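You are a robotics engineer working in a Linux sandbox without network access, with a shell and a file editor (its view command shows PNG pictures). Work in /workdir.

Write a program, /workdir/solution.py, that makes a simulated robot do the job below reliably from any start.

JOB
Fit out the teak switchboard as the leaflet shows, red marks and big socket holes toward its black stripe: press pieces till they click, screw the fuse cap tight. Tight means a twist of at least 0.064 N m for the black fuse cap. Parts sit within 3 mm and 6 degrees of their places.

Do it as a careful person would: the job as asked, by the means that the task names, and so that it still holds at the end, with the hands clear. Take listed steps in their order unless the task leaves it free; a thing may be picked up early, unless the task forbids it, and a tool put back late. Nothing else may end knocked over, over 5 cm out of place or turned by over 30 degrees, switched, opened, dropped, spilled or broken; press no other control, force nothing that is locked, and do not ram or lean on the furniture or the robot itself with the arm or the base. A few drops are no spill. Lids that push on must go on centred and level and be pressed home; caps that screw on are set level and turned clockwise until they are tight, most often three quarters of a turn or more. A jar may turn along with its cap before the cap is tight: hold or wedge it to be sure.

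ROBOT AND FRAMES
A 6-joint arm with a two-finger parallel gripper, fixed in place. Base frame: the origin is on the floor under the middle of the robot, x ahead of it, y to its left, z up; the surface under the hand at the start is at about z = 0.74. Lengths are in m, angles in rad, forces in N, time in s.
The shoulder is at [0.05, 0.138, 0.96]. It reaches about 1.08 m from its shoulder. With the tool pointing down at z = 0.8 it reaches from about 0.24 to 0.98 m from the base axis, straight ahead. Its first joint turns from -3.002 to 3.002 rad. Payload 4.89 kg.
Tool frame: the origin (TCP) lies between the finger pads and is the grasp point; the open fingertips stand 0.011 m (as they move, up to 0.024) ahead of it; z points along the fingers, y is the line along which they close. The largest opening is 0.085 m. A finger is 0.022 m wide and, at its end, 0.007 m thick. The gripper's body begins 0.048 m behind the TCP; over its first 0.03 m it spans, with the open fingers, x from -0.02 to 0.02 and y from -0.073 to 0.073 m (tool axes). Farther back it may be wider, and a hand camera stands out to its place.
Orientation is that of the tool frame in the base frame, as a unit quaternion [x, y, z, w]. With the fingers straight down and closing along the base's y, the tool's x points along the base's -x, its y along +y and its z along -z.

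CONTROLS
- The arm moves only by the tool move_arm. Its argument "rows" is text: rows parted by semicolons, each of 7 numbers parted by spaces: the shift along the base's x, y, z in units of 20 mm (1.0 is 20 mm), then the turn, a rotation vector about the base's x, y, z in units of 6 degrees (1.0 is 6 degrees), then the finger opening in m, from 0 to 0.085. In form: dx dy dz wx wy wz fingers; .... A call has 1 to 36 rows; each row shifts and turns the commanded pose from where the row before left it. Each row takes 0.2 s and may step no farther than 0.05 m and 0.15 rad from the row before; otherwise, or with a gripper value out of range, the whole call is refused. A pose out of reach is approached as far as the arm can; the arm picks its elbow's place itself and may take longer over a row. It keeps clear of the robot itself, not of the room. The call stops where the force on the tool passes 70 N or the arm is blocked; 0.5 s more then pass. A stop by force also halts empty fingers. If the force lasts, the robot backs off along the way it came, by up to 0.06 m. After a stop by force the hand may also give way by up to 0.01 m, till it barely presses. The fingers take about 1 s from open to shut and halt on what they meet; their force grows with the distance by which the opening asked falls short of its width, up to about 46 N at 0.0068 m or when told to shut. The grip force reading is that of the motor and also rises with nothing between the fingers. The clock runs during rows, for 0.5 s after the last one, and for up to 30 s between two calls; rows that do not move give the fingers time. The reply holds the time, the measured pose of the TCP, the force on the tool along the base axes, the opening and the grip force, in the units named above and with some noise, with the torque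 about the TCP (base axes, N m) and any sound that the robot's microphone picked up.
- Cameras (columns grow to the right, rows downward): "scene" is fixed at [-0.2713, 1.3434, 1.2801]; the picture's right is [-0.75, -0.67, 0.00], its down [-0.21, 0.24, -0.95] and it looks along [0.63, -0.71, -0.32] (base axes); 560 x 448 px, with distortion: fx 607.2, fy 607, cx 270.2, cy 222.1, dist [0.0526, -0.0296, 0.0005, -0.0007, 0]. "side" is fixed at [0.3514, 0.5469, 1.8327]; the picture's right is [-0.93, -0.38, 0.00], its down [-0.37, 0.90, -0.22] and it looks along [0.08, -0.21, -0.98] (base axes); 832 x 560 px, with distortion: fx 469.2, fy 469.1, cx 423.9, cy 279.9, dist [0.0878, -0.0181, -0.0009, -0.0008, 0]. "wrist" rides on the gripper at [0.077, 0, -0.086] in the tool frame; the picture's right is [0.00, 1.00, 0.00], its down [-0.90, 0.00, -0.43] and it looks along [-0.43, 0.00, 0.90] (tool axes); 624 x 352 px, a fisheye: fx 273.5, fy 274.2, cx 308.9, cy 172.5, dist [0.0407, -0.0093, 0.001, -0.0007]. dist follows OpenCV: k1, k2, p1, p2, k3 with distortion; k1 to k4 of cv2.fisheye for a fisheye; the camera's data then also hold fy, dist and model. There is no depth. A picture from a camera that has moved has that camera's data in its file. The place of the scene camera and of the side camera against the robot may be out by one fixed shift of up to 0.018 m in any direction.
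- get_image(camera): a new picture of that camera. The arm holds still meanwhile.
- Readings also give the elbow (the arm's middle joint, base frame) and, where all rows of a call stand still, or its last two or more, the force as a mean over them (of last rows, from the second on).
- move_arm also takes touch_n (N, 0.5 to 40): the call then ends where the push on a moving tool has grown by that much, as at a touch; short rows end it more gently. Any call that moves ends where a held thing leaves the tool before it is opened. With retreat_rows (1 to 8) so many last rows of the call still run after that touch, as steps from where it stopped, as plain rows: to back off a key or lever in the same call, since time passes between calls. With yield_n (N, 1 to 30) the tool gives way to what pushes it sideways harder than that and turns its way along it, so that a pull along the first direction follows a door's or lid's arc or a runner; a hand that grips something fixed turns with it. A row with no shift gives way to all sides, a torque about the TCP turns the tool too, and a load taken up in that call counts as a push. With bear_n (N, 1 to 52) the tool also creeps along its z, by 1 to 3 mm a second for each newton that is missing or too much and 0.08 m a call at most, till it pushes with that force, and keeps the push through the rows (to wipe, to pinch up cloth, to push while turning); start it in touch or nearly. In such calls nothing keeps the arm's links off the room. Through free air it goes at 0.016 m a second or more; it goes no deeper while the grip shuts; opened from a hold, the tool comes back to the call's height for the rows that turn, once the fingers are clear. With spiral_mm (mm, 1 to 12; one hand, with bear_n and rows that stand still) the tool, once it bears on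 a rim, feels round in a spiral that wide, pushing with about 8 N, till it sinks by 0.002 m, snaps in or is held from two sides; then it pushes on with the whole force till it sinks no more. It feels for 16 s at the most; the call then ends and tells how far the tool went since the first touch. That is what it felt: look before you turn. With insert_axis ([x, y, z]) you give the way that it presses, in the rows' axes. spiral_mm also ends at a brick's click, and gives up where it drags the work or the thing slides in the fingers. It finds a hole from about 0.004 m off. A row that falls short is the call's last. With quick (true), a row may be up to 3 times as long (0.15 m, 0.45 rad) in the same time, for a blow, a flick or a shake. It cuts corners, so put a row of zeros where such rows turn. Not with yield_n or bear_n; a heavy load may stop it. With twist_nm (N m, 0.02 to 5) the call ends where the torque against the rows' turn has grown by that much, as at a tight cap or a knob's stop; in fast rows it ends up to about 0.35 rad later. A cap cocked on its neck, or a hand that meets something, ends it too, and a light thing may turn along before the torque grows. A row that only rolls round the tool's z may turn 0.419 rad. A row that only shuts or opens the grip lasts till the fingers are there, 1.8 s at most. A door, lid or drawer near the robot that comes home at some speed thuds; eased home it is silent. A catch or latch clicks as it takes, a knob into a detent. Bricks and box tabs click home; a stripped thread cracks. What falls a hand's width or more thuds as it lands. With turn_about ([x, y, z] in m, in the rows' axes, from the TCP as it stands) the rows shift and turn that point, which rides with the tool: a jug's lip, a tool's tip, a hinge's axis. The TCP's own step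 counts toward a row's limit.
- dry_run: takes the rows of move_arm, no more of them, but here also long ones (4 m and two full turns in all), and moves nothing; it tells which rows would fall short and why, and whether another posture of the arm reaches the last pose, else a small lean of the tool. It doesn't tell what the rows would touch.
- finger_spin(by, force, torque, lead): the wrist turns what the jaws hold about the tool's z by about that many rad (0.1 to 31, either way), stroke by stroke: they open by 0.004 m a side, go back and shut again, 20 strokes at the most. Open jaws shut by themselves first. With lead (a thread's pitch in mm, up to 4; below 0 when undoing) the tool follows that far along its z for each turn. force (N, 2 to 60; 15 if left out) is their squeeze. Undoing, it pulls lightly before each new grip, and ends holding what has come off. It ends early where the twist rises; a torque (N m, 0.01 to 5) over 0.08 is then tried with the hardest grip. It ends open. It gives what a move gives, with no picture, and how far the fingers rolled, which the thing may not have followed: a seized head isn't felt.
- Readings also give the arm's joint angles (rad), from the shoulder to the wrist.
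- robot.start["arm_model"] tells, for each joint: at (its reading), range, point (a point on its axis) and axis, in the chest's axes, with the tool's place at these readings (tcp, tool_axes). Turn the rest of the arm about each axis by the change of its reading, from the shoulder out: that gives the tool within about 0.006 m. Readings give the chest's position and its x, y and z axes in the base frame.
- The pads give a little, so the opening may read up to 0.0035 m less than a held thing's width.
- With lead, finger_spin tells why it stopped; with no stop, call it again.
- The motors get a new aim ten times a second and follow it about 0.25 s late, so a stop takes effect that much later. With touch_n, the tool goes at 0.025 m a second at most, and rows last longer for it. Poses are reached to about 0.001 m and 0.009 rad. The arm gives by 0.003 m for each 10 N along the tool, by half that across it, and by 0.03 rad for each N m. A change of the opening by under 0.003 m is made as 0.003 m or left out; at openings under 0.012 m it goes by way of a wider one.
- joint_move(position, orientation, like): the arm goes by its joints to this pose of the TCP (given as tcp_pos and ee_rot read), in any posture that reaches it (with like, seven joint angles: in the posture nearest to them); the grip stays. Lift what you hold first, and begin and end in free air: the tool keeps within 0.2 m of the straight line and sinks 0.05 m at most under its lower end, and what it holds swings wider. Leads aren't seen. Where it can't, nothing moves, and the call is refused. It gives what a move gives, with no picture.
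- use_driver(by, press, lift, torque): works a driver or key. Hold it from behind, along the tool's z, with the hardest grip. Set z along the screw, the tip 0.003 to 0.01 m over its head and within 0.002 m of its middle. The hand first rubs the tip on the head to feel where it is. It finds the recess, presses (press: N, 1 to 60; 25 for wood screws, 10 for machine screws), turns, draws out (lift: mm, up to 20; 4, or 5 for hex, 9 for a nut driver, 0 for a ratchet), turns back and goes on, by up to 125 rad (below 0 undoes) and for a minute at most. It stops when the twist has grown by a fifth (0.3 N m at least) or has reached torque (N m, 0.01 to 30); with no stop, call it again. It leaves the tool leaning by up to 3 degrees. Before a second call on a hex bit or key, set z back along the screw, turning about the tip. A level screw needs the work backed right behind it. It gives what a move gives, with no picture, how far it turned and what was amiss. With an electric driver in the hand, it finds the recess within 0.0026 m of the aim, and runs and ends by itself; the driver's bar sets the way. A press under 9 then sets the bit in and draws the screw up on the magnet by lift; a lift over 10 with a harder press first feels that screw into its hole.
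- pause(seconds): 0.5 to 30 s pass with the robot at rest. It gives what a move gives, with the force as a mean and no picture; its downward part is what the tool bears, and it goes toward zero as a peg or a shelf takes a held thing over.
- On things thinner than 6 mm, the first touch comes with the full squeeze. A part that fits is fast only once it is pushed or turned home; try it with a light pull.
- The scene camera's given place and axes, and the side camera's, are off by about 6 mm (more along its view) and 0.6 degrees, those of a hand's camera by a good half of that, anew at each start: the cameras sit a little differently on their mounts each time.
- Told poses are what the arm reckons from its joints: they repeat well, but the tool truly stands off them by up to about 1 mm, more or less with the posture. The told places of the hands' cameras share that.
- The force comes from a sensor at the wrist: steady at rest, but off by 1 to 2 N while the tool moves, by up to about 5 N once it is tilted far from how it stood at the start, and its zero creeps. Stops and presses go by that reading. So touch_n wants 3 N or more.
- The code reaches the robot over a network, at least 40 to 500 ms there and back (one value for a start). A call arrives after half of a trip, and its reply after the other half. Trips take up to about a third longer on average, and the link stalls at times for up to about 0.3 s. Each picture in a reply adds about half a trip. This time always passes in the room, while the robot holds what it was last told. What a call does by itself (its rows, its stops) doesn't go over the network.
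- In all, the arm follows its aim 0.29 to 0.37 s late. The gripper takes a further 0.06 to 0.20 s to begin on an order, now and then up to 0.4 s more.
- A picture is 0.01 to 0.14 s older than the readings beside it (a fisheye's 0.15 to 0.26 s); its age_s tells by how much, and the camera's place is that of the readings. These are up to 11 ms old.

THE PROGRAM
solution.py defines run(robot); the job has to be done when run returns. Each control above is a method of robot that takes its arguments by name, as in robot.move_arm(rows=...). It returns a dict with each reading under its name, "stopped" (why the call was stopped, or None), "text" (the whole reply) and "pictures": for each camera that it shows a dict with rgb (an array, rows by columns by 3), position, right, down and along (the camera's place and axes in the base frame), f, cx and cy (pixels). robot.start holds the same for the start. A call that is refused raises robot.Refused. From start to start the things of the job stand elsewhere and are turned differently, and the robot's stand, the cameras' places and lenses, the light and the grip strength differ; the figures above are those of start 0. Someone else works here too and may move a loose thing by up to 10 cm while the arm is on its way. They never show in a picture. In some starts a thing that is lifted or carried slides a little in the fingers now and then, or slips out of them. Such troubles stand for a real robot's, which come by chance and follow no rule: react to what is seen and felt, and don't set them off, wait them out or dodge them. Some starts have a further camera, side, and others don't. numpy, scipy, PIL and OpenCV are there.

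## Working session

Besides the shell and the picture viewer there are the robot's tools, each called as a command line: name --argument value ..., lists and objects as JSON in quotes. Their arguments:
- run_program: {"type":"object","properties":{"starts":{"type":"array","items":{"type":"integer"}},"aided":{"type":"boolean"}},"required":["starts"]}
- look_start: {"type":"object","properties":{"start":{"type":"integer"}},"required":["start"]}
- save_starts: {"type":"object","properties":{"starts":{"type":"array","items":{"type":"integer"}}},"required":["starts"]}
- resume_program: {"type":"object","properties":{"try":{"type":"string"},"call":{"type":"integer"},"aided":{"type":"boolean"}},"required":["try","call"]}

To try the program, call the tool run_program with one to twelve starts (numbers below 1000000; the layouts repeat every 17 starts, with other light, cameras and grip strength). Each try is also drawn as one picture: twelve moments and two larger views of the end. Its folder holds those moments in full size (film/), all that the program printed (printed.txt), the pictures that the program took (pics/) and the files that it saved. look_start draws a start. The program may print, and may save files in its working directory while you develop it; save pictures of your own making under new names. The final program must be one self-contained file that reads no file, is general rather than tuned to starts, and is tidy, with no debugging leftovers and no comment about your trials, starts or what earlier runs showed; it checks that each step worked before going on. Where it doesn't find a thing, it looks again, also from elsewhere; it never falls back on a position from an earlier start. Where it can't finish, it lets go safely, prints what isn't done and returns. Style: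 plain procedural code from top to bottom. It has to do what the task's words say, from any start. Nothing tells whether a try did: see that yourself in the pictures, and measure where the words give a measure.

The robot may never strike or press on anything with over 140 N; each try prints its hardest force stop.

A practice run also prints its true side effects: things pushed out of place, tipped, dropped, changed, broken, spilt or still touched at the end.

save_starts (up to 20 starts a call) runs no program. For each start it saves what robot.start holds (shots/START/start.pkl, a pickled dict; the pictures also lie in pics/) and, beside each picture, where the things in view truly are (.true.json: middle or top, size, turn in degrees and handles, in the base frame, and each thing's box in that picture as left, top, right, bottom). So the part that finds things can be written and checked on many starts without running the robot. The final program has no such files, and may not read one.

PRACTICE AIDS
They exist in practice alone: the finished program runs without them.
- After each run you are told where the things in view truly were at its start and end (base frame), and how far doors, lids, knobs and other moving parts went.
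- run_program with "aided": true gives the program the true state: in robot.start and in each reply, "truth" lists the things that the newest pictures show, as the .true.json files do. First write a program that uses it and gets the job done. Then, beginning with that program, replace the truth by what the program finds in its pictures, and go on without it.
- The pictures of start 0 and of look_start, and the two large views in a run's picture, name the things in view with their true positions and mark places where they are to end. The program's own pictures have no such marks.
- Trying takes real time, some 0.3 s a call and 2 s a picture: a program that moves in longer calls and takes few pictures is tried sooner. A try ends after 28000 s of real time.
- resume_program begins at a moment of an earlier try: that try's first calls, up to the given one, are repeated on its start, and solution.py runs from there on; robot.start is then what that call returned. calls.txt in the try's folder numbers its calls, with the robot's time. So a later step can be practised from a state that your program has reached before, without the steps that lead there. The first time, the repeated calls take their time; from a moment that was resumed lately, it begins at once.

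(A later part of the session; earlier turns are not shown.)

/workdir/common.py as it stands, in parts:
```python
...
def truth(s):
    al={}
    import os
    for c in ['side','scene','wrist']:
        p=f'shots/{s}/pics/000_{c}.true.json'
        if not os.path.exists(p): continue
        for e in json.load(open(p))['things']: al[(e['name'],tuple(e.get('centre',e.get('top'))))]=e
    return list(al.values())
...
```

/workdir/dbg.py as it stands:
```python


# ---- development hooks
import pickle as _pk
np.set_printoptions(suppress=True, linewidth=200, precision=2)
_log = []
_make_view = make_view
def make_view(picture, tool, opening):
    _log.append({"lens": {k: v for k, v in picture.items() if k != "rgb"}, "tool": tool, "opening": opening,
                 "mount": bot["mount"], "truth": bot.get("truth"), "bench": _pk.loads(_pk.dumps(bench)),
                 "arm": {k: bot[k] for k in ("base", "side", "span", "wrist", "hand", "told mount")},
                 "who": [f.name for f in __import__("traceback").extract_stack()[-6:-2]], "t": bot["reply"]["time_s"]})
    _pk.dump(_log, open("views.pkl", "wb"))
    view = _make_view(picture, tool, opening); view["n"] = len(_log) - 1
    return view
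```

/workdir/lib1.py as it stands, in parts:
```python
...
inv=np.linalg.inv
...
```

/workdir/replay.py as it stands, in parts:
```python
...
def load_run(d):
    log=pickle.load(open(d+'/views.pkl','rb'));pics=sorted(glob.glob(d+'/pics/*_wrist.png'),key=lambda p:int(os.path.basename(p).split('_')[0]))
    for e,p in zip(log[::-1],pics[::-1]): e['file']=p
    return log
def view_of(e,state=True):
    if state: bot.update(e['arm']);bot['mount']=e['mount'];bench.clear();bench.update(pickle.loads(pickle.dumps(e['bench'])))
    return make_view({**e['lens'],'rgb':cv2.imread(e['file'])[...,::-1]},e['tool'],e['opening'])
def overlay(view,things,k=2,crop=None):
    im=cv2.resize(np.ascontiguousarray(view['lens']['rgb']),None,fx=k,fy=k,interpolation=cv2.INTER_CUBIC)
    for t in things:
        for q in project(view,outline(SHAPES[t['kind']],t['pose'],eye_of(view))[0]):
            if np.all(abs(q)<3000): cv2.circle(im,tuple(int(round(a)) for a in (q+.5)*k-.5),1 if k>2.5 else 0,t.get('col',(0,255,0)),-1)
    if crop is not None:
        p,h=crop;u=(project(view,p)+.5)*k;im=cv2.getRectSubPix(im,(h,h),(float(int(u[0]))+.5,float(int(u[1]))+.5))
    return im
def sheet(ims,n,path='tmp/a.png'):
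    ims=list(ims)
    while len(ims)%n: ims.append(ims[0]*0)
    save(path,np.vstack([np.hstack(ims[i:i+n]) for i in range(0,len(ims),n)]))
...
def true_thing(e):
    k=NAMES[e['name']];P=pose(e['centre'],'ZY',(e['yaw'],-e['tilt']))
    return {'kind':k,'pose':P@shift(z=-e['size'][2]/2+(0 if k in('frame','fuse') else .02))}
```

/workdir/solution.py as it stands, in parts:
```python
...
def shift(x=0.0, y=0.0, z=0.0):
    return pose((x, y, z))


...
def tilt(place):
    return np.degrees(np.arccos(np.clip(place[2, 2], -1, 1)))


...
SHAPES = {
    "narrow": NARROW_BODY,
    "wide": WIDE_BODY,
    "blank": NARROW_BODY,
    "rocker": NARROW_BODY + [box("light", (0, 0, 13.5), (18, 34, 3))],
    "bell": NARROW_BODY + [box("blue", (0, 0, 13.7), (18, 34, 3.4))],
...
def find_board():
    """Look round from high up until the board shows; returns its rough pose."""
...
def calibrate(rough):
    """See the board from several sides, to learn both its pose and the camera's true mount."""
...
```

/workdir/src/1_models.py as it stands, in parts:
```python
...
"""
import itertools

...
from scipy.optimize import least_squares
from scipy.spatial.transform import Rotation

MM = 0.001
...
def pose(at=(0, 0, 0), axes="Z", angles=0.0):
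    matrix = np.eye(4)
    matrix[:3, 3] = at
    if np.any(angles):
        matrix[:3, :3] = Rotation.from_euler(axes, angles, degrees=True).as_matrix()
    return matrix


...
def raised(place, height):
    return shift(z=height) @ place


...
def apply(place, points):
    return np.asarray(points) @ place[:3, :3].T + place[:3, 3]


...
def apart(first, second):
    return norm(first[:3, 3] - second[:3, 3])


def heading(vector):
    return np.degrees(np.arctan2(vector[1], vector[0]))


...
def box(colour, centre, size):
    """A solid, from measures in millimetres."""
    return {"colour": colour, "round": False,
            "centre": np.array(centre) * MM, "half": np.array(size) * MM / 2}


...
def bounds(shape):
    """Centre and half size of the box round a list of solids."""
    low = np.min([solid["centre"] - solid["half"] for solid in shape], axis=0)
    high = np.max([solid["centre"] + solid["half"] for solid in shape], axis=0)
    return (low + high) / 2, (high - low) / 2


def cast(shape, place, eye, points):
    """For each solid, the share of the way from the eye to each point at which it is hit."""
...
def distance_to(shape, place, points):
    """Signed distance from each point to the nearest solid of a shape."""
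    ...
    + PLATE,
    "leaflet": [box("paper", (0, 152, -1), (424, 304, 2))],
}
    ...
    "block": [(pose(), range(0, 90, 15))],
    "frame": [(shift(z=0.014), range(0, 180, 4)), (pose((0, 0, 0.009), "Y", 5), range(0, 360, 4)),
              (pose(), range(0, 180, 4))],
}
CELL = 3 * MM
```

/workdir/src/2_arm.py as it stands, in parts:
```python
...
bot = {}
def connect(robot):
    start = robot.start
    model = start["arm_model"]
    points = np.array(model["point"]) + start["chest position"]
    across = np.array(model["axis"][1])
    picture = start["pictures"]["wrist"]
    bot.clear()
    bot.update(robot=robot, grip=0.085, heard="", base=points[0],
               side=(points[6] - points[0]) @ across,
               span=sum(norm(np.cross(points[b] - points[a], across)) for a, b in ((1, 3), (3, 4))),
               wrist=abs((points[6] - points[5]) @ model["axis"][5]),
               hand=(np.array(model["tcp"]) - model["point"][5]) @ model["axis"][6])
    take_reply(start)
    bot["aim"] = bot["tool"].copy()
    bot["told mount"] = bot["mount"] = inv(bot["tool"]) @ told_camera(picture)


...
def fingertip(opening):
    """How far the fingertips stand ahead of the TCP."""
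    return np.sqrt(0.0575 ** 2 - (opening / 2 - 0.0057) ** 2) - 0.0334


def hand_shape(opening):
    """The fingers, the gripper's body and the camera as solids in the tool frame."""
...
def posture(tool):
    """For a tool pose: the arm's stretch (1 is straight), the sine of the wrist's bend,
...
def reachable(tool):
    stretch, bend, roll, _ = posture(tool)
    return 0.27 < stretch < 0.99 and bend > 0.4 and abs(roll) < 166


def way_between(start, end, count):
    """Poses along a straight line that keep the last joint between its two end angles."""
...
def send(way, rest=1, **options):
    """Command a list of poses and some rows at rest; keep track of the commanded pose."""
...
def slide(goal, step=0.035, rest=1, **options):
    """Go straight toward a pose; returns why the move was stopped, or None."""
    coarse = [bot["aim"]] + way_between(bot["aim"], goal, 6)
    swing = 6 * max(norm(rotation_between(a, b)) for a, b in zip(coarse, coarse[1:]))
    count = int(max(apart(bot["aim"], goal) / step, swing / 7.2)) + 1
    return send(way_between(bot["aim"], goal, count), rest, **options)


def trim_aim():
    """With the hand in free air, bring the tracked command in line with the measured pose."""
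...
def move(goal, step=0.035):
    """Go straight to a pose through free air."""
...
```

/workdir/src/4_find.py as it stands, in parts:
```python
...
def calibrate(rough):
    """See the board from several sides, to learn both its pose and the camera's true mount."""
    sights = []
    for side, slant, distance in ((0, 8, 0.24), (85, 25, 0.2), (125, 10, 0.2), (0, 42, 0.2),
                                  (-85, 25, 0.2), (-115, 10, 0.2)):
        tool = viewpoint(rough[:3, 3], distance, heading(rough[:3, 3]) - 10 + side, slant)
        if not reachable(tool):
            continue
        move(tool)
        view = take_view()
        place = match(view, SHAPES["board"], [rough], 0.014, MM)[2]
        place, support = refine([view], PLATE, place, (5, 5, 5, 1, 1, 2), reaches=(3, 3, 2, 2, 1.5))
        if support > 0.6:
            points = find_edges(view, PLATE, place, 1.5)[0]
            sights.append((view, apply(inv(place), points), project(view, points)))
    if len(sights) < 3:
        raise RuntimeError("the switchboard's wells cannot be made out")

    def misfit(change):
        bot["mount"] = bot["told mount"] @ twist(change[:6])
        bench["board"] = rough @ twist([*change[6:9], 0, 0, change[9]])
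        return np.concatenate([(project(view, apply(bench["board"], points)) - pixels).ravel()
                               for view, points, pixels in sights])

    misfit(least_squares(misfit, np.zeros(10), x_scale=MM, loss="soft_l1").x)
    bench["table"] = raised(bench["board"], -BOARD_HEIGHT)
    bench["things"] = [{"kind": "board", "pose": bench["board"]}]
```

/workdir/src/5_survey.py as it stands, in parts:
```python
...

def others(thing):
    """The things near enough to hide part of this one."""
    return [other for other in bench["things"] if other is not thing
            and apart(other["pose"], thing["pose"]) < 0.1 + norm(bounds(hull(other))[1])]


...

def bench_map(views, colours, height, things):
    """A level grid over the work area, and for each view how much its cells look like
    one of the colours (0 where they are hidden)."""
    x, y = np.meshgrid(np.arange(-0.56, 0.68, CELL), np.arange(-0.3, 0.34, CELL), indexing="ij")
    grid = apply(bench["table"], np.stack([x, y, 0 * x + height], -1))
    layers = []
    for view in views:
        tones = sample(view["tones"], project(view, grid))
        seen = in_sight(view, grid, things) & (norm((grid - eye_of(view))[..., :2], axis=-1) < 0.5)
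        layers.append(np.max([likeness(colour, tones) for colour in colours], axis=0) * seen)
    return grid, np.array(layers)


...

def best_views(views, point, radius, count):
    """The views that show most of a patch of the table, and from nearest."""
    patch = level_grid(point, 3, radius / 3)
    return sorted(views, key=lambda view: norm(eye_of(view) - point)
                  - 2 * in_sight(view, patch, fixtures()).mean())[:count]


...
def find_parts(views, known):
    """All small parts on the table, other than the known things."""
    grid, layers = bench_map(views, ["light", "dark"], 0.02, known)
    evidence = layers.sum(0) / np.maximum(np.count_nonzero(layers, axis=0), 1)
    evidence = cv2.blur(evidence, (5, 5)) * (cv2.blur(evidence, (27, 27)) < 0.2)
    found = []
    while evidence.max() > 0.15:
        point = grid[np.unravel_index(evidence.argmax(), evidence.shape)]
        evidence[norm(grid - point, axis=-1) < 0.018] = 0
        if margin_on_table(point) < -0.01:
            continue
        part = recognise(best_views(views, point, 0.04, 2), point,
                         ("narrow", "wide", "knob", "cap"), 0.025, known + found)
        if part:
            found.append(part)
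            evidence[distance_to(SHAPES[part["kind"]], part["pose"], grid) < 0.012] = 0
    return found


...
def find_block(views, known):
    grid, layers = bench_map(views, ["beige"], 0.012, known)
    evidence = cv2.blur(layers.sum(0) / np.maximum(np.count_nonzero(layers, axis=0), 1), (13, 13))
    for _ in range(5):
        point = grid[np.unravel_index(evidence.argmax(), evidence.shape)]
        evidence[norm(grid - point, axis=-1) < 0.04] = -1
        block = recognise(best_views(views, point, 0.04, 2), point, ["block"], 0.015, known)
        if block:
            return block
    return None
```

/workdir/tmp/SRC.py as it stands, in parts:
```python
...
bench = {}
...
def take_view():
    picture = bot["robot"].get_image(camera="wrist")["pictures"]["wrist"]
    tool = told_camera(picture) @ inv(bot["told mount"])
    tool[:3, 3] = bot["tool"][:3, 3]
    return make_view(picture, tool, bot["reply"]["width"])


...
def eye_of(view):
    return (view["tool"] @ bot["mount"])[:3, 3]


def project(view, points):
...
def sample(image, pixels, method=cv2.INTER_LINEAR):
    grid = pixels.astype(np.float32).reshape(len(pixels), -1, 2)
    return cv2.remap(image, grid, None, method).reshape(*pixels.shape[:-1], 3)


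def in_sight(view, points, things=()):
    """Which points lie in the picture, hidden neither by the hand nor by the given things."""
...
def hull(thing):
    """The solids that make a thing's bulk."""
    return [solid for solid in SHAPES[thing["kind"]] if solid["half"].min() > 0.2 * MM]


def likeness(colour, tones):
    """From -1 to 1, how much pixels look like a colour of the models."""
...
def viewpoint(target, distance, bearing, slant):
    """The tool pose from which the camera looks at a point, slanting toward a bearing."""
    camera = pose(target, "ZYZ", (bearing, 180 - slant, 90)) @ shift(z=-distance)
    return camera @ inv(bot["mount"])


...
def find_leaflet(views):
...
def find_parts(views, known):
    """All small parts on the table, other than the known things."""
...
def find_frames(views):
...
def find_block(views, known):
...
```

View /workdir/tmp/a.png

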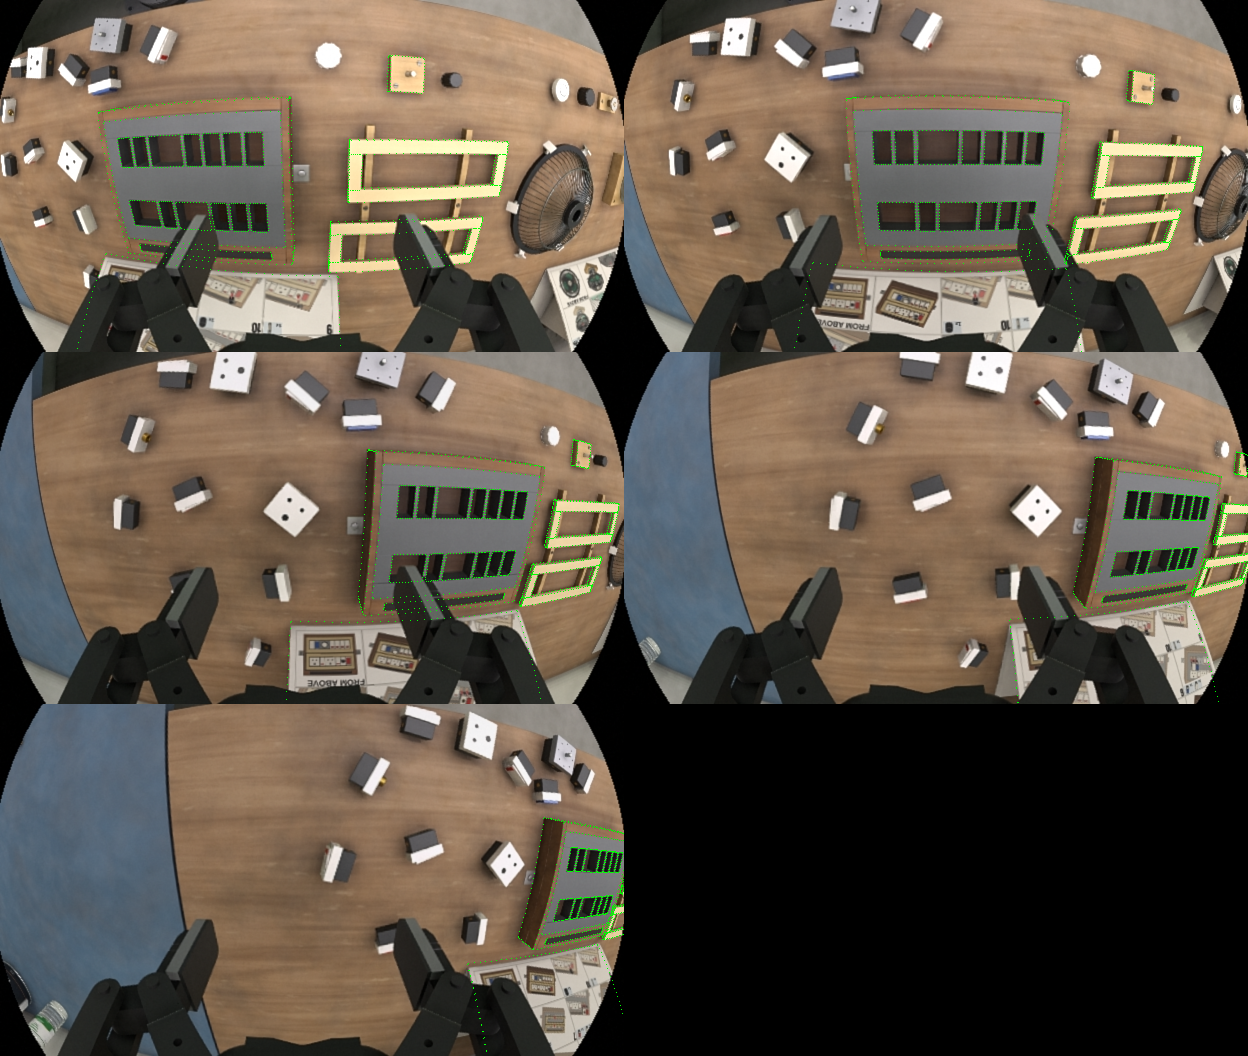

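View /workdir/tmp/b.png

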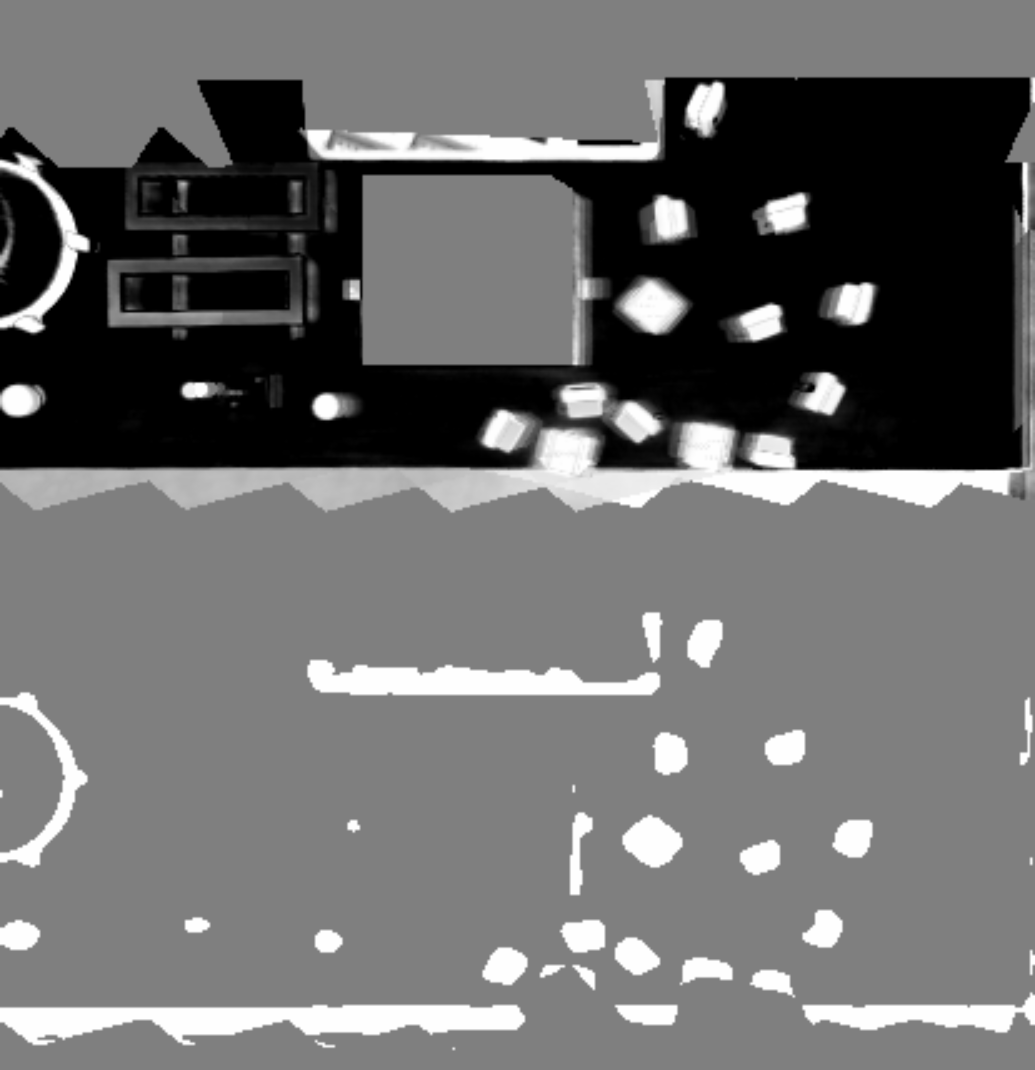

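```bash
cd /workdir; 
python3 - <<'E'
s=open('src/5_survey.py').read()
old=s[s.index('def bench_map('):s.index('def best_views(')]
new='''def work_area(height):
    """A level grid over the table round the board."""
    x, y = np.meshgrid(np.arange(-0.5, 0.68, CELL), np.arange(-0.3, 0.34, CELL), indexing="ij")
    return apply(bench["table"], np.stack([x, y, 0 * x + height], -1))


def find_table_top(views):
    """Note the edges of the wooden top, as far as the work area reaches."""
    grid = work_area(0)
    wood = np.max([likeness("wood", sample(view["tones"], project(view, grid))) * in_sight(view, grid)
                   for view in views], axis=0)
    bench["edges"] = ConvexHull(grid[cv2.blur(wood, (7, 7)) > 0.8][:, :2]).equations


def margin_on_table(points):
    return 3 * CELL - np.max(points[..., :2] @ bench["edges"][:, :2].T + bench["edges"][:, 2], axis=-1)


def colour_map(views, colours, height, known):
    """For a level grid, how far the views agree that something of these colours is there."""
    grid, layers = work_area(height), []
    for view in views:
        rays = grid - eye_of(view)
        ground = grid - rays * height / rays[..., 2:]
        seen = in_sight(view, ground, known) & (margin_on_table(ground) > 0) & (norm(rays, axis=-1) < 0.55)
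        tones = sample(view["tones"], project(view, grid))
        layers.append(np.max([likeness(colour, tones) for colour in colours], axis=0) * seen)
    return grid, np.sum(layers, axis=0) / np.maximum(np.count_nonzero(layers, axis=0), 1)


'''
s=s.replace(old,new)
s=s.replace('''    grid, layers = bench_map(views, ["light", "dark"], 0.02, known)
    evidence = layers.sum(0) / np.maximum(np.count_nonzero(layers, axis=0), 1)
    evidence = cv2.blur(evidence, (5, 5)) * (cv2.blur(evidence, (27, 27)) < 0.2)
    found = []
    while evidence.max() > 0.15:''','''    grid, evidence = colour_map(views, ["light", "dark"], 0.016, known)
    evidence = cv2.blur(evidence, (5, 5))
    found = []
    while evidence.max() > 0.5:''').replace('''        if margin_on_table(point) < -0.01:
            continue
''','').replace('''    grid, layers = bench_map(views, ["beige"], 0.012, known)
    evidence = cv2.blur(layers.sum(0) / np.maximum(np.count_nonzero(layers, axis=0), 1), (13, 13))
''','''    grid, evidence = colour_map(views, ["beige"], 0.012, known)
    evidence = cv2.blur(evidence, (13, 13))
''')
open('src/5_survey.py','w').write(s)
s=open('src/1_models.py').read().replace('from scipy.spatial.transform','from scipy.spatial import ConvexHull\nfrom scipy.spatial.transform');open('src/1_models.py','w').write(s)
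E
sed -i 's/^ims=\[\]/ims=[];_r=recognise;N=[0]\nimport replay\ndef rec(*a):\n    N[0]+=1;return _r(*a)\nreplay.recognise=rec/; s/print(s,.t.,/print(s,N,"t",/' t1.py
timeout 550 python3 -u t1.py
```

```text
0 [24] t 10.9 leaf [ 23.2 162.9] 0 2 [-269.9 -130.2] 16
     knob 0.97/0.89 e99 a1 t1 [-172.2 -148.5   -0.3]; knob 0.41/0.57 e176 a88 t88 [-482.2   48.1   14.4]; cap 0.75/0.89 e62 a1 t1 [-331.6 -127.9   -0.3]
1 [71] t 21.2 leaf [ 38. 229.] 0 2 [-269.9 -130.6] 16
     knob 0.81/0.86 e78 a84 t1 [-40.7 178.1  -0.2]; cap 0.78/0.88 e76 a1 t1 [-345.1 -126.8    0.1]; cap 0.50/0.55 e184 a90 t90 [-501.2   95.1    9.8]; wide 0.73/0.67 e1 a1 t1 [283.7  -5.3  19.6]
10 [102] t 14.3 leaf [-66.6 213.1] -4 2 [-269.1 -130.5] 16
     knob 0.95/0.73 e104 a1 t1 [-169.2 -159.6   -0.6]; narrow 0.66/0.57 e85 a1 t1 [163.8 228.1  20.2]; cap 0.85/0.90 e81 a1 t1 [-327.4 -187.     0.1]; narrow 0.92/0.80 e3 a0 t83 [ 191.7 -199.4   11.7]; narrow 0.89/0.63 e2 a2 t2 [197.  147.3  19.5]
13 [129] t 12.6 leaf [-40.  220.6] 0 2 [-270.2 -129.7] 13
     frame 0.85/0.73 e3 a0 t0 [-295.6  -14.6   13.5]; frame 0.85/0.66 e6 a0 t0 [-310.9  129.2   13.1]; knob 0.86/0.57 e67 a83 t1 [  76.9 -168.7    0.4]; narrow 0.73/0.73 e3 a0 t83 [330.6 138.6  12. ]; wide 0.81/0.86 e3 a1 t1 [269.5 227.5  19.8]; narrow 0.87/0.72 e1 a5 t85 [165.3   9.5  12.2]; narrow 0.87/0.72 e2 a1 t82 [ 410.1 -142.1   12.6]; narrow 0.57/0.90 e2 a0 t83 [ 240.3 -197.8   12.6]
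3 [202] t 33.6 leaf [ 11.  222.8] 4 2 [-269.3 -131.4] 15
     frame 0.90/0.72 e1 a0 t0 [-315.6    1.5   13.4]; frame 0.47/0.65 e14 a11 t5 [-311.7  145.4    0.1]; knob 0.87/0.88 e75 a84 t1 [ -63.2 -174.4   -0.3]; narrow 0.57/0.94 e2 a1 t83 [ 68.4 161.2  11.5]; narrow 0.90/0.66 e2 a5 t85 [   4.2 -205.2   11.2]; cap 0.73/0.96 e90 a1 t1 [-184.8  -98.9   -0.1]
4 [242] t 19.1 leaf [-41.3 238.7] 0 2 [-269.7 -131. ] 18
     frame 0.77/0.68 e1 a0 t0 [-294.9  -15.4   13.6]; frame 0.59/0.77 e6 a1 t1 [-295.9  106.7    9.5]; narrow 0.75/0.90 e3 a0 t83 [151.7 175.6  12.1]; knob 0.79/0.85 e196 a1 t1 [-112.8  172.9   -0.2]; wide 0.89/0.70 e2 a2 t2 [246.4 -15.3  19.7]; knob 0.66/0.56 e100 a83 t0 [252.2 255.   -0.1]; narrow 0.66/0.87 e3 a0 t83 [233.3  58.9  11.7]; narrow 0.85/0.83 e2 a21 t83 [150.3  31.8  13.1]; knob 0.52/0.57 e65 a51 t90 [143.8 240.7  14.5]; narrow 0.53/0.61 e101 a137 t80 [252.4 257.2  22.3]; cap 0.58/0.86 e151 a1 t1 [-420.9 -123.6   -0.1]
6 [297] t 25.6 leaf [ -7.  213.8] 0 1 [-269.6 -130.5] 15
     frame 0.86/0.73 e2 a0 t0 [-311.    -3.3   12.8]; knob 0.75/0.76 e101 a0 t0 [-370.  -135.6   -0.2]; narrow 0.45/0.89 e2 a1 t82 [ 88.8 148.1  12.1]; narrow 0.77/0.73 e1 a1 t83 [ 132.7 -160.9   12.6]; cap 0.42/0.69 e198 a83 t1 [ -65.4 -143.7    0.5]
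8 [325] t 13.3 leaf [110.1 178.1] 0 1 [-269.5 -131. ] 16
     frame 0.91/0.67 e1 a0 t0 [-310.3  -24.7   13.6]; knob 0.78/0.84 e127 a1 t1 [-154.1 -184.8   -0.1]; knob 0.40/0.61 e187 a89 t89 [-482.6   48.8   14.8]; narrow 0.59/0.93 e1 a0 t83 [195.8  99.2  12.1]; cap 0.51/0.81 e73 a0 t0 [-196.5 -125.2    0.5]
```

```bash
cd /workdir
cat > t2.py <<'E'
from replay import *
ims=[]
for s in (3,6,8,13):
    d=f'runs/007_start{s}';log=load_run(d);V=[view_of(e) for e in log if e['who'][-1]=='run']
    T=[true_thing(e) for e in truth(s%17) if 'frame' in e['name']]
    print(s,[(np.round(apply(inv(bench['table']),e['centre'])*1e3),e['yaw'],e['tilt']) for e in truth(s) if 'frame' in e['name']])
    ims.append(overlay(V[0],[],2,(apply(bench['table'],(-.3,.04,0)),560)))
sheet(ims,2)
E
python3 t2.py
```

```text
3 [(array([-309.,  135.,   12.]), -93.0, 12), (array([-316.,    0.,   17.]), -92.0, 0)]
6 [(array([-310.,  135.,   18.]), -97.0, 10), (array([-311.,   -5.,   18.]), -93.0, 0)]
8 [(array([-321.,  171.,   12.]), -76.0, 12), (array([-311.,  -24.,   17.]), -85.0, 0)]
13 [(array([-307.,  132.,   18.]), -89.0, 0), (array([-295.,  -13.,   18.]), -90.0, 0)]
```

View /workdir/tmp/a.png

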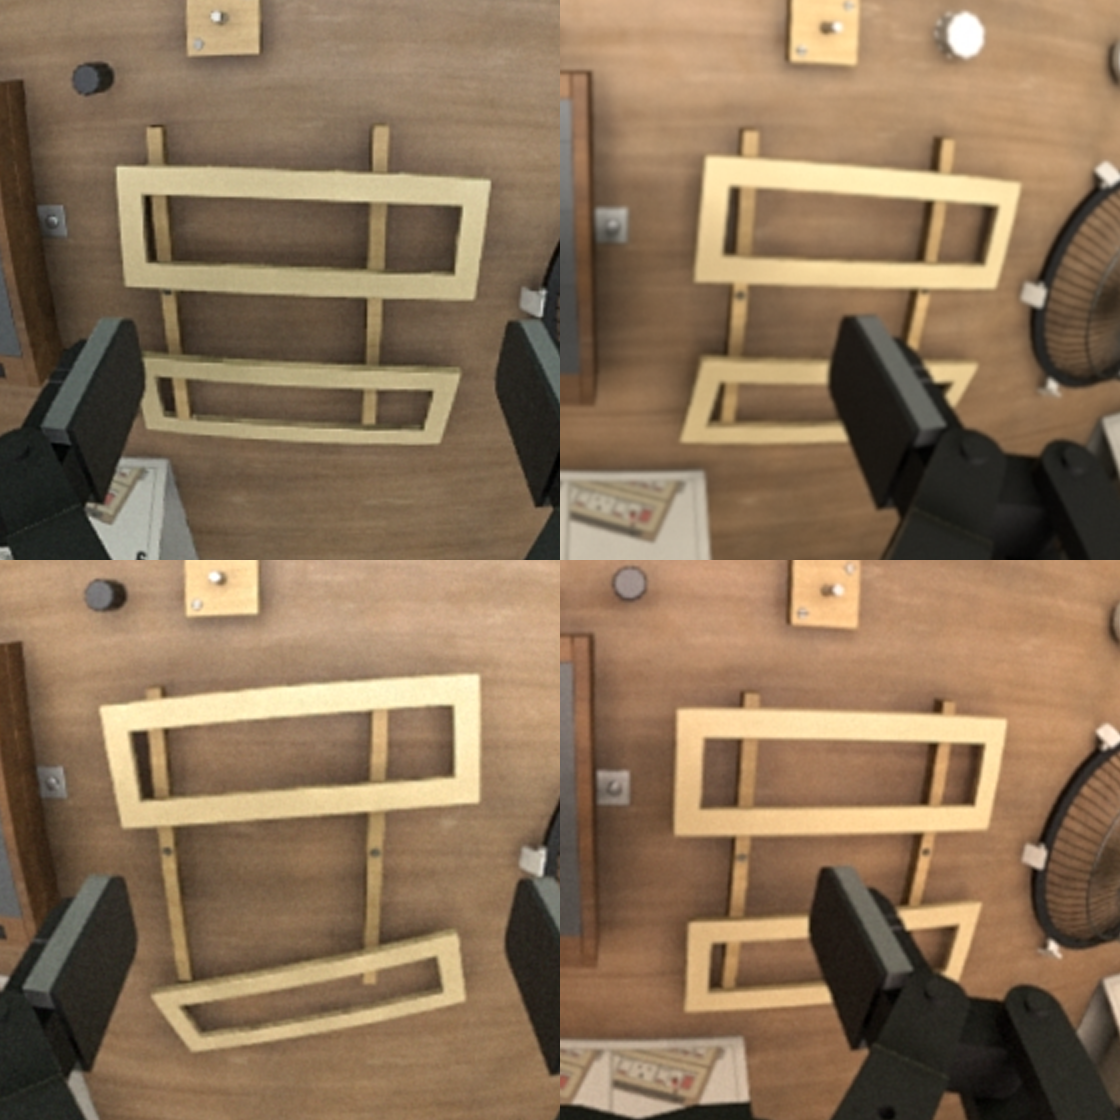

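```bash
cd /workdir
git init -q 2>/dev/null; 
mv src/4_find.py src/5_find.py; mv src/5_survey.py src/6_survey.py
cat > src/4_paths.py <<'E'


# ---------------------------------------------------------------- keeping clear

def skin(shape, pitch=6 * MM):
    """Points spread over the faces of a shape."""
    points = []
    for solid in shape:
        step = max(pitch, solid["half"].min() / 2)
        ticks = [np.linspace(-1, 1, int(2 * half / step) + 2) for half in solid["half"]]
        cube = np.stack(np.meshgrid(*ticks), -1).reshape(-1, 3)
        cube = cube[np.abs(cube).max(1) == 1]
        if solid["round"]:
            cube[:, :2] /= np.maximum(norm(cube[:, :2], axis=1, keepdims=True), 1)
        points.append(solid["centre"] + cube * solid["half"])
    return np.vstack(points)


@functools.lru_cache(maxsize=None)
def hand_skin(opening):
    points = skin(hand_shape(opening))
    rounded = fingertip(opening) - np.maximum(np.abs(points[:, 0]) - 8 * MM, 0)
    points[:, 2] = np.minimum(points[:, 2], rounded)
    return points


def gap_to(things, points, enough=0.02):
    """The least distance from the points to the things, up to what is enough."""
    gap = enough
    for thing in things:
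        centre, half = bounds(hull(thing))
        near = points[norm(points - apply(thing["pose"], centre), axis=1) < norm(half) + gap]
        if len(near):
            gap = min(gap, distance_to(hull(thing), thing["pose"], near).min())
    return gap


def clearance(tool, opening, things, load=np.zeros((0, 3))):
    """How far hand, wrist and load stay from the table and the things; below 0 out of reach."""
    if not reachable(tool):
        return -1.0
    points, housings = apply(tool, np.vstack([hand_skin(opening), load])), posture(tool)[3]
    height = min(points[:, 2].min(), housings[:, 2].min() - HOUSING_RADIUS) - bench["table"][2, 3]
    if height < 0:
        return height
    return min(height, gap_to(things, points), gap_to(things, housings, 0.1) - HOUSING_RADIUS)


def held_skin():
    held = bot["held"]
    return apply(inv(held["grasp"]), skin(hull(held))) if held else np.zeros((0, 3))


def route_is_clear(route):
    """Whether the legs of a route keep at least about as clear as its two ends do."""
    load, opening = held_skin(), round(max(bot["grip"], bot["reply"]["width"]), 3)
    ends = [clearance(tool, opening, bench["things"], load) for tool in (route[0], route[-1])]
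    needs = np.full(len(route) - 1, 0.015)
    needs[0] = min(needs[0], ends[0] - 2 * MM, abs(ends[0]) / 2)
    needs[-1] = min(needs[-1], ends[1] / 2)
    for start, end, need in zip(route, route[1:], needs):
        count = int(apart(start, end) / 0.02 + abs(posture(start)[2] - posture(end)[2]) / 12) + 1
        if any(clearance(tool, opening, bench["things"], load) < need
               for tool in way_between(start, end, count)):
            return False
    return True


def travel(goal):
    """Go up, across and down to a pose, clear of all that is known to be there."""
    start, table = bot["aim"].copy(), bench["table"]
    outward = (start + goal)[:3, 3] / 2 * (1, 1, 0)
    for detour in (None, apply(table, (0, -0.1, 0)), 0.6 * outward / norm(outward)):
        for height in table[2, 3] + np.array([0.13, 0.16, 0.22, 0.34]):
            first, last = (raised(tool, max(0, height - tool[2, 3])) for tool in (start, goal))
            route = [start, first, last, goal]
            if detour is not None:
                route.insert(2, way_between(first, last, 2)[0])
                route[2][:2, 3] = detour[:2]
            if route_is_clear(route):
                for before, tool in zip(route, route[1:]):
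                    if not np.allclose(before, tool):
                        move(tool)
                return
    raise RuntimeError("there is no clear way for the arm")


def look_at(point, distance, bearing, slant):
    """Take a picture of a point from as near the wished direction as is safe."""
    options = itertools.product(range(-160, 181, 20), (0, -10, 10, -20, 20, 30), (1, 1.25, 1.5, 2))
    for swing, lean, farther in sorted(options, key=lambda o: abs(o[0]) + 2.5 * abs(o[1]) + 120 * o[2]):
        tool = viewpoint(point, distance * farther, bearing + swing, slant + lean)
        if (tool[2, 3] > bench["table"][2, 3] + 0.075 and reachable(raised(tool, 0.05))
                and clearance(tool, 0.085, bench["things"]) > 0.018
                and not hidden(point, (tool @ bot["mount"])[:3, 3])):
            bot["grip"] = 0.085
            travel(tool)
            return take_view()
    raise RuntimeError("the camera cannot get a view")


def hidden(point, eye):
    return any(cast(hull(thing), thing["pose"], eye, point[None]).min() < 0.98 for thing in fixtures())


def fixtures():
    return things_like("board", "leaflet")


def things_like(*kinds):
    return [thing for thing in bench["things"] if thing["kind"] in kinds]


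def all_but(*things):
    return [other for other in bench["things"] if not any(other is thing for thing in things)]
E
python3 - <<'E'
s=open('src/1_models.py').read()
s=s.replace('import itertools','import functools\nimport itertools')
s=s.replace('(pose((0, 0, 0.009), "Y", 5), range(0, 360, 4))','(pose((0, 0, 0.0085), "X", 12), range(0, 360, 4))')
s=s.replace('''box("paper", (0, 152, -1), (424, 304, 2))''','''box("paper", (0, 152, -12), (444, 324, 44))''')
s=s.replace('CELL = 3 * MM\n','CELL = 3 * MM\nHOUSING_RADIUS = 0.065\n')
open('src/1_models.py','w').write(s)
s=open('src/2_arm.py').read().replace('heard="", base','heard="", held=None, base');open('src/2_arm.py','w').write(s)
s=open('src/6_survey.py').read()
s=s[s.index('\n\ndef others('):]
open('src/6_survey.py','w').write(s)
s=open('src/5_find.py').read()
old=s[s.index('    for side, slant, distance in'):s.index('        if not reachable(tool):')]
new='''    for x, side, slant, distance in ((0, 0, 8, 0.24), (0, 85, 25, 0.2), (0, 125, 10, 0.2),
                                     (-0.11, 0, 25, 0.2), (0, 0, 42, 0.2), (0.11, 0, 25, 0.2),
                                     (0, -85, 25, 0.2), (0, -115, 10, 0.2)):
        tool = viewpoint(apply(rough, (x, 0, 0)), distance, heading(rough[:3, 3]) - 10 + side, slant)
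'''
s=s.replace(old,new)
s+='''

def feel_board():
    """Touch the middle of the plate with shut fingers, to learn the bench's exact height."""
    tool = bench["board"] @ pose((0, 0, fingertip(0)), "ZY", (90, 180))
    bot["grip"] = 0.0
    travel(raised(tool, 0.03))
    move(raised(tool, 0.005))
    error = touch_down(raised(tool, -0.005)) - tool[2, 3]
    move(raised(tool, 0.05))
    for place in (bench["board"], bench["table"]):
        place[2, 3] += error


def touch_down(goal, force=5):
    """Creep down toward a pose; returns the tool's height at the first touch."""
    before = bot["reply"]["ft_force"][2]
    slide(goal, step=0.6 * MM, touch_n=force)
    push = bot["reply"]["ft_force"][2] - before
    print("touch", push, bot["tool"][2, 3], bot["reply"]["stopped"])
    return bot["tool"][2, 3]
'''
open('src/5_find.py','w').write(s)
E
grep -n "touch" lib1.py lib0.py | head; ls runs | head -30; sed -n 1,40p runs/006_start0/printed.txt | cut -c1-220
```

```text
002_start0
003_start0
005_start0
006_start0
007_start0
007_start1
007_start10
007_start13
007_start3
007_start4
007_start6
007_start8
at 4.5 [ 0.6  0.5 -0.7] [-0.  -0.  -0.1] F [-0.1, 0.0, 0.5] 0.0624 0.0  
('socket module', [0.643, 0.335, 0.805], -90.0, 0, [0.789, 0.821])
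above 2.5 0 14.7 [ 2.6  0.1 23.9] [-0.2 -0.  -0.2] F [0.3, -0.4, 0.2] 0.0452 45.5  
   in 17.2 [ 2.3  0.4 19.8] [-0.  -0.2 -0.2] F [0.7, 0.1, 0.9] 0.0452 45.8 TOUCH 
above 1.5 0 19.9 [ 2.1  0.1 23.6] [-0.2 -0.  -0.2] F [0.6, 0.0, -0.6] 0.0452 45.7  
   in 23.1 [ 0.6 -0.5 12. ] [-0.1  0.2 -0. ] F [0.5, 3.8, 0.8] 0.0452 45.2  
above -1.5 0 25.8 [-1.4  0.3 23.6] [-0.2 -0.  -0.2] F [0.4, -0.5, 0.0] 0.0452 46.2  
   in 28.8 [-0.2  0.4 11.6] [-0.2 -0.3 -0.2] F [0.0, -3.2, 1.0] 0.0452 45.5  
above 0 1.5 31.5 [-0.3  1.5 23.2] [-0.2 -0.  -0.2] F [0.1, 0.0, -0.8] 0.0452 45.5  
   in 34.1 [-0.3  1.9 19.8] [ 0.2  0.1 -0.2] F [0.1, -0.1, 0.7] 0.0452 45.7 TOUCH 
above 0 -1.5 36.9 [-0.1 -1.9 23.5] [ 0.2  0.1 -0.2] F [0.8, 0.2, -1.0] 0.0452 45.8  
   in 39.9 [ 0.1 -0.5 11.6] [ 0.3 -0.  -0.2] F [3.0, -0.3, 1.0] 0.0449 46.0  
above 0 0 42.6 [-0.   0.3 23.6] [ 0.2  0.1 -0.2] F [-0.8, 0.0, -0.3] 0.0449 45.3  
   in 47.4 [-0.3  0.1  1. ] [ 0.2 -0.  -0.2] F [-0.4, -0.5, 7.3] 0.0449 45.5  
('socket module', [0.643, 0.335, 0.782], -90.0, 0, [0.766, 0.798])
ptouch 59.4 [ 0.  -0.   1.5] [-0.2  0.  -0.2] F [0.2, -0.4, 0.9] 0.0356 0.0 TOUCH 
press 61.0 [ 0.1 -0.2  1.4] [-0.1 -0.1 -0.2] F [-0.5, -0.5, 6.7] 0.036 0.5  
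press 62.6 [ 0.1 -0.3  1.3] [-0.1 -0.1 -0.1] F [-2.2, -1.4, 13.2] 0.036 2.5  
press 64.1 [ 0.1 -0.6  1.1] [-0.1 -0.1 -0.1] F [-3.7, -1.7, 19.6] 0.0368 3.6  
press 65.9 [ 0.  -0.6  0.7] [-0.1 -0.2 -0. ] F [-3.1, -0.8, 25.9] 0.0368 4.2  
press 68.1 [ 0.  -0.2  0.7] [-0.1 -0.2 -0. ] F [-6.8, -2.6, 32.6] 0.0356 11.0  
press 69.8 [-0.2  0.   0. ] [-0.1 -0.1 -0. ] F [-8.7, -3.6, 36.8] 0.0356 11.6  {'heard': 'snap'}
press 71.4 [-0.2 -0.   0. ] [-0.1 -0.2 -0. ] F [-10.1, -4.3, 43.2] 0.0356 11.5  
press 73.0 [-0.1 -0.1 -0.1] [-0.  -0.2 -0. ] F [-10.6, -4.5, 49.3] 0.036 13.0  
('socket module', [0.643, 0.335, 0.781], -90.0, 0, [0.765, 0.797])
(np.float64(0.6214928116027748), np.float64(-0.22735348410464498)) (np.float64(0.5146906515874001), np.float64(-1.378803604657597))
('rocker switch module', [0.553, 0.057, 0.752], -161.0, 83, [0.738, 0.766])
at 85.2 [ 0.1  0.4 -0.5] [ 0.1  0.1 -0.1] F [0.8, -1.1, 0.0] 0.0605 0.1  
shut 88.2 [ 0.1  0.3 -0.5] [ 0.1  0.1 -0.1] F [0.9, -0.9, 0.0] 0.0449 46.4  
[-0.014, 0.841, 0.0, 1.417, 1.417, 1.834, -0.227]
('rocker switch module', [0.643, 0.373, 0.808], -90.0, 1, [0.79, 0.825])
above 2.5 0 98.8 [ 2.6 -0.2 23.8] [-0.2 -0.1  0. ] F [0.0, 0.4, -0.2] 0.0449 45.9  
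   in 101.6 [ 2.6  0.2 19.2] [-0.2  0.1  0.1] F [-0.2, -0.3, 0.6] 0.0449 45.8 TOUCH 
above 1.5 0 104.4 [ 1.2  0.1 23.6] [-0.2  0.   0. ] F [0.5, -0.3, -0.7] 0.0449 46.1  
   in 107.2 [ 0.2  0.  12.9] [-0.   0.5  0.2] F [0.4, 4.1, 2.9] 0.0449 46.1  
above -1.5 0 110.0 [-1.4  0.2 23. ] [-0.2  0.1  0.1] F [0.3, -0.8, -0.8] 0.0449 46.1  
   in 112.8 [-0.   0.5 12.5] [-0.2 -0.2 -0. ] F [-0.9, -4.1, 1.8] 0.0449 45.7  
above 0 1.5 115.5 [-0.2  1.5 23.5] [-0.2  0.1  0.1] F [-0.2, -0.4, 0.0] 0.0449 45.7  
   in 118.2 [ 0.5  0.1 16.9] [-0.2 -0.1  0.1] F [-0.7, -0.1, -0.1] 0.0449 46.3 TOUCH 
above 0 -1.5 121.0 [ 0.  -2.5 24.2] [-0.1  0.   0.1] F [0.2, -0.4, -0.4] 0.0449 45.9  
```

```bash
cd /workdir; 
python3 - <<'E'
s=open('src/5_find.py').read()
s=s[:s.index('    error = touch_down(')]+'''    bear_down(8)
    error = bot["tool"][2, 3] - tool[2, 3]
    back_off((0, 0, 0.05))
    for place in (bench["board"], bench["table"]):
        place[2, 3] += error
'''
open('src/5_find.py','w').write(s)
s=open('src/2_arm.py').read()
s+='''

def bear_down(force, rows=8, **options):
    """Push straight down with a force."""
    send([], rest=rows, bear_n=force, insert_axis=[0, 0, -1], **options)
    bot["aim"][2, 3] = bot["tool"][2, 3]


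def back_off(way):
    """Leave a contact along a straight way, and take up the commanded pose afresh."""
    goal = shift(*way) @ bot["aim"]
    slide(goal, step=0.015, rest=2)
    if trim_aim():
        move(goal)
'''
open('src/2_arm.py','w').write(s)
E
cat > e2.py <<'E'
def run(robot):
    connect(robot)
    calibrate(find_board())
    B=bench['board'];print('board',B[:3,3]*1e3,round(heading(B[:3,0]),2))
    _s=send
    def s(*a,**k):
        r=_s(*a,**k);print(k,(bot['tool']-bot['aim'])[:3,3]*1e3,bot['tool'][2,3],bot['reply']['ft_force'],r);return r
    globals()['send']=s
    feel_board();print('board',B[:3,3]*1e3)
    globals()['send']=_s
    T=bench['table'];up=heading(T[:3,1])
    v=look_at(apply(T,(0,.2,0.02)),.42,up,35)
    bench['things'].append(find_leaflet([v]))
    V=[look_at(apply(T,(x,y,0.02)),.3,up,15) for x,y in [(-.12,-.11),(-.35,-.11),(-.33,.1),(-.1,.14),(.12,.14),(.32,.13),(.5,.1),(.5,-.11),(.32,-.11),(.12,-.11)]]
    find_table_top(V)
    fr=find_frames(V);bench['things']+=fr;bl=find_block(V,bench['things']);bench['things']+=[bl] if bl else []
    ps=find_parts(V,bench['things']);bench['things']+=ps
    print(bot['reply']['time_s'],len(fr),[p['kind'][0] for p in ps])
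    for p in sorted(ps+fr+[bl],key=lambda p:(inv(T)@p['pose'])[0,3]):
        c=apply(p['pose'],bounds(SHAPES[p['kind']])[0]);b=heading(p['pose'][:3,2]) +180 if tilt(p['pose'])>45 else heading(c)
        d=.2 if p['kind']=='frame' else .18
        try:
            bot['truth']=p
            look_at(c,d,b,40);look_at(c,d,b+(60 if posture(bot['tool'])[2]>0 else -60),20)
        except RuntimeError as e: print(p['kind'],c,e)
    print(bot['reply']['time_s']);print('_'*1200)
E
cat > build.sh <<'E'
cd /workdir; cat src/[0-9]*.py "$@" > solution.py; python3 -m py_compile solution.py
E
sh build.sh dbg.py e2.py
```

```text
(no output)
```

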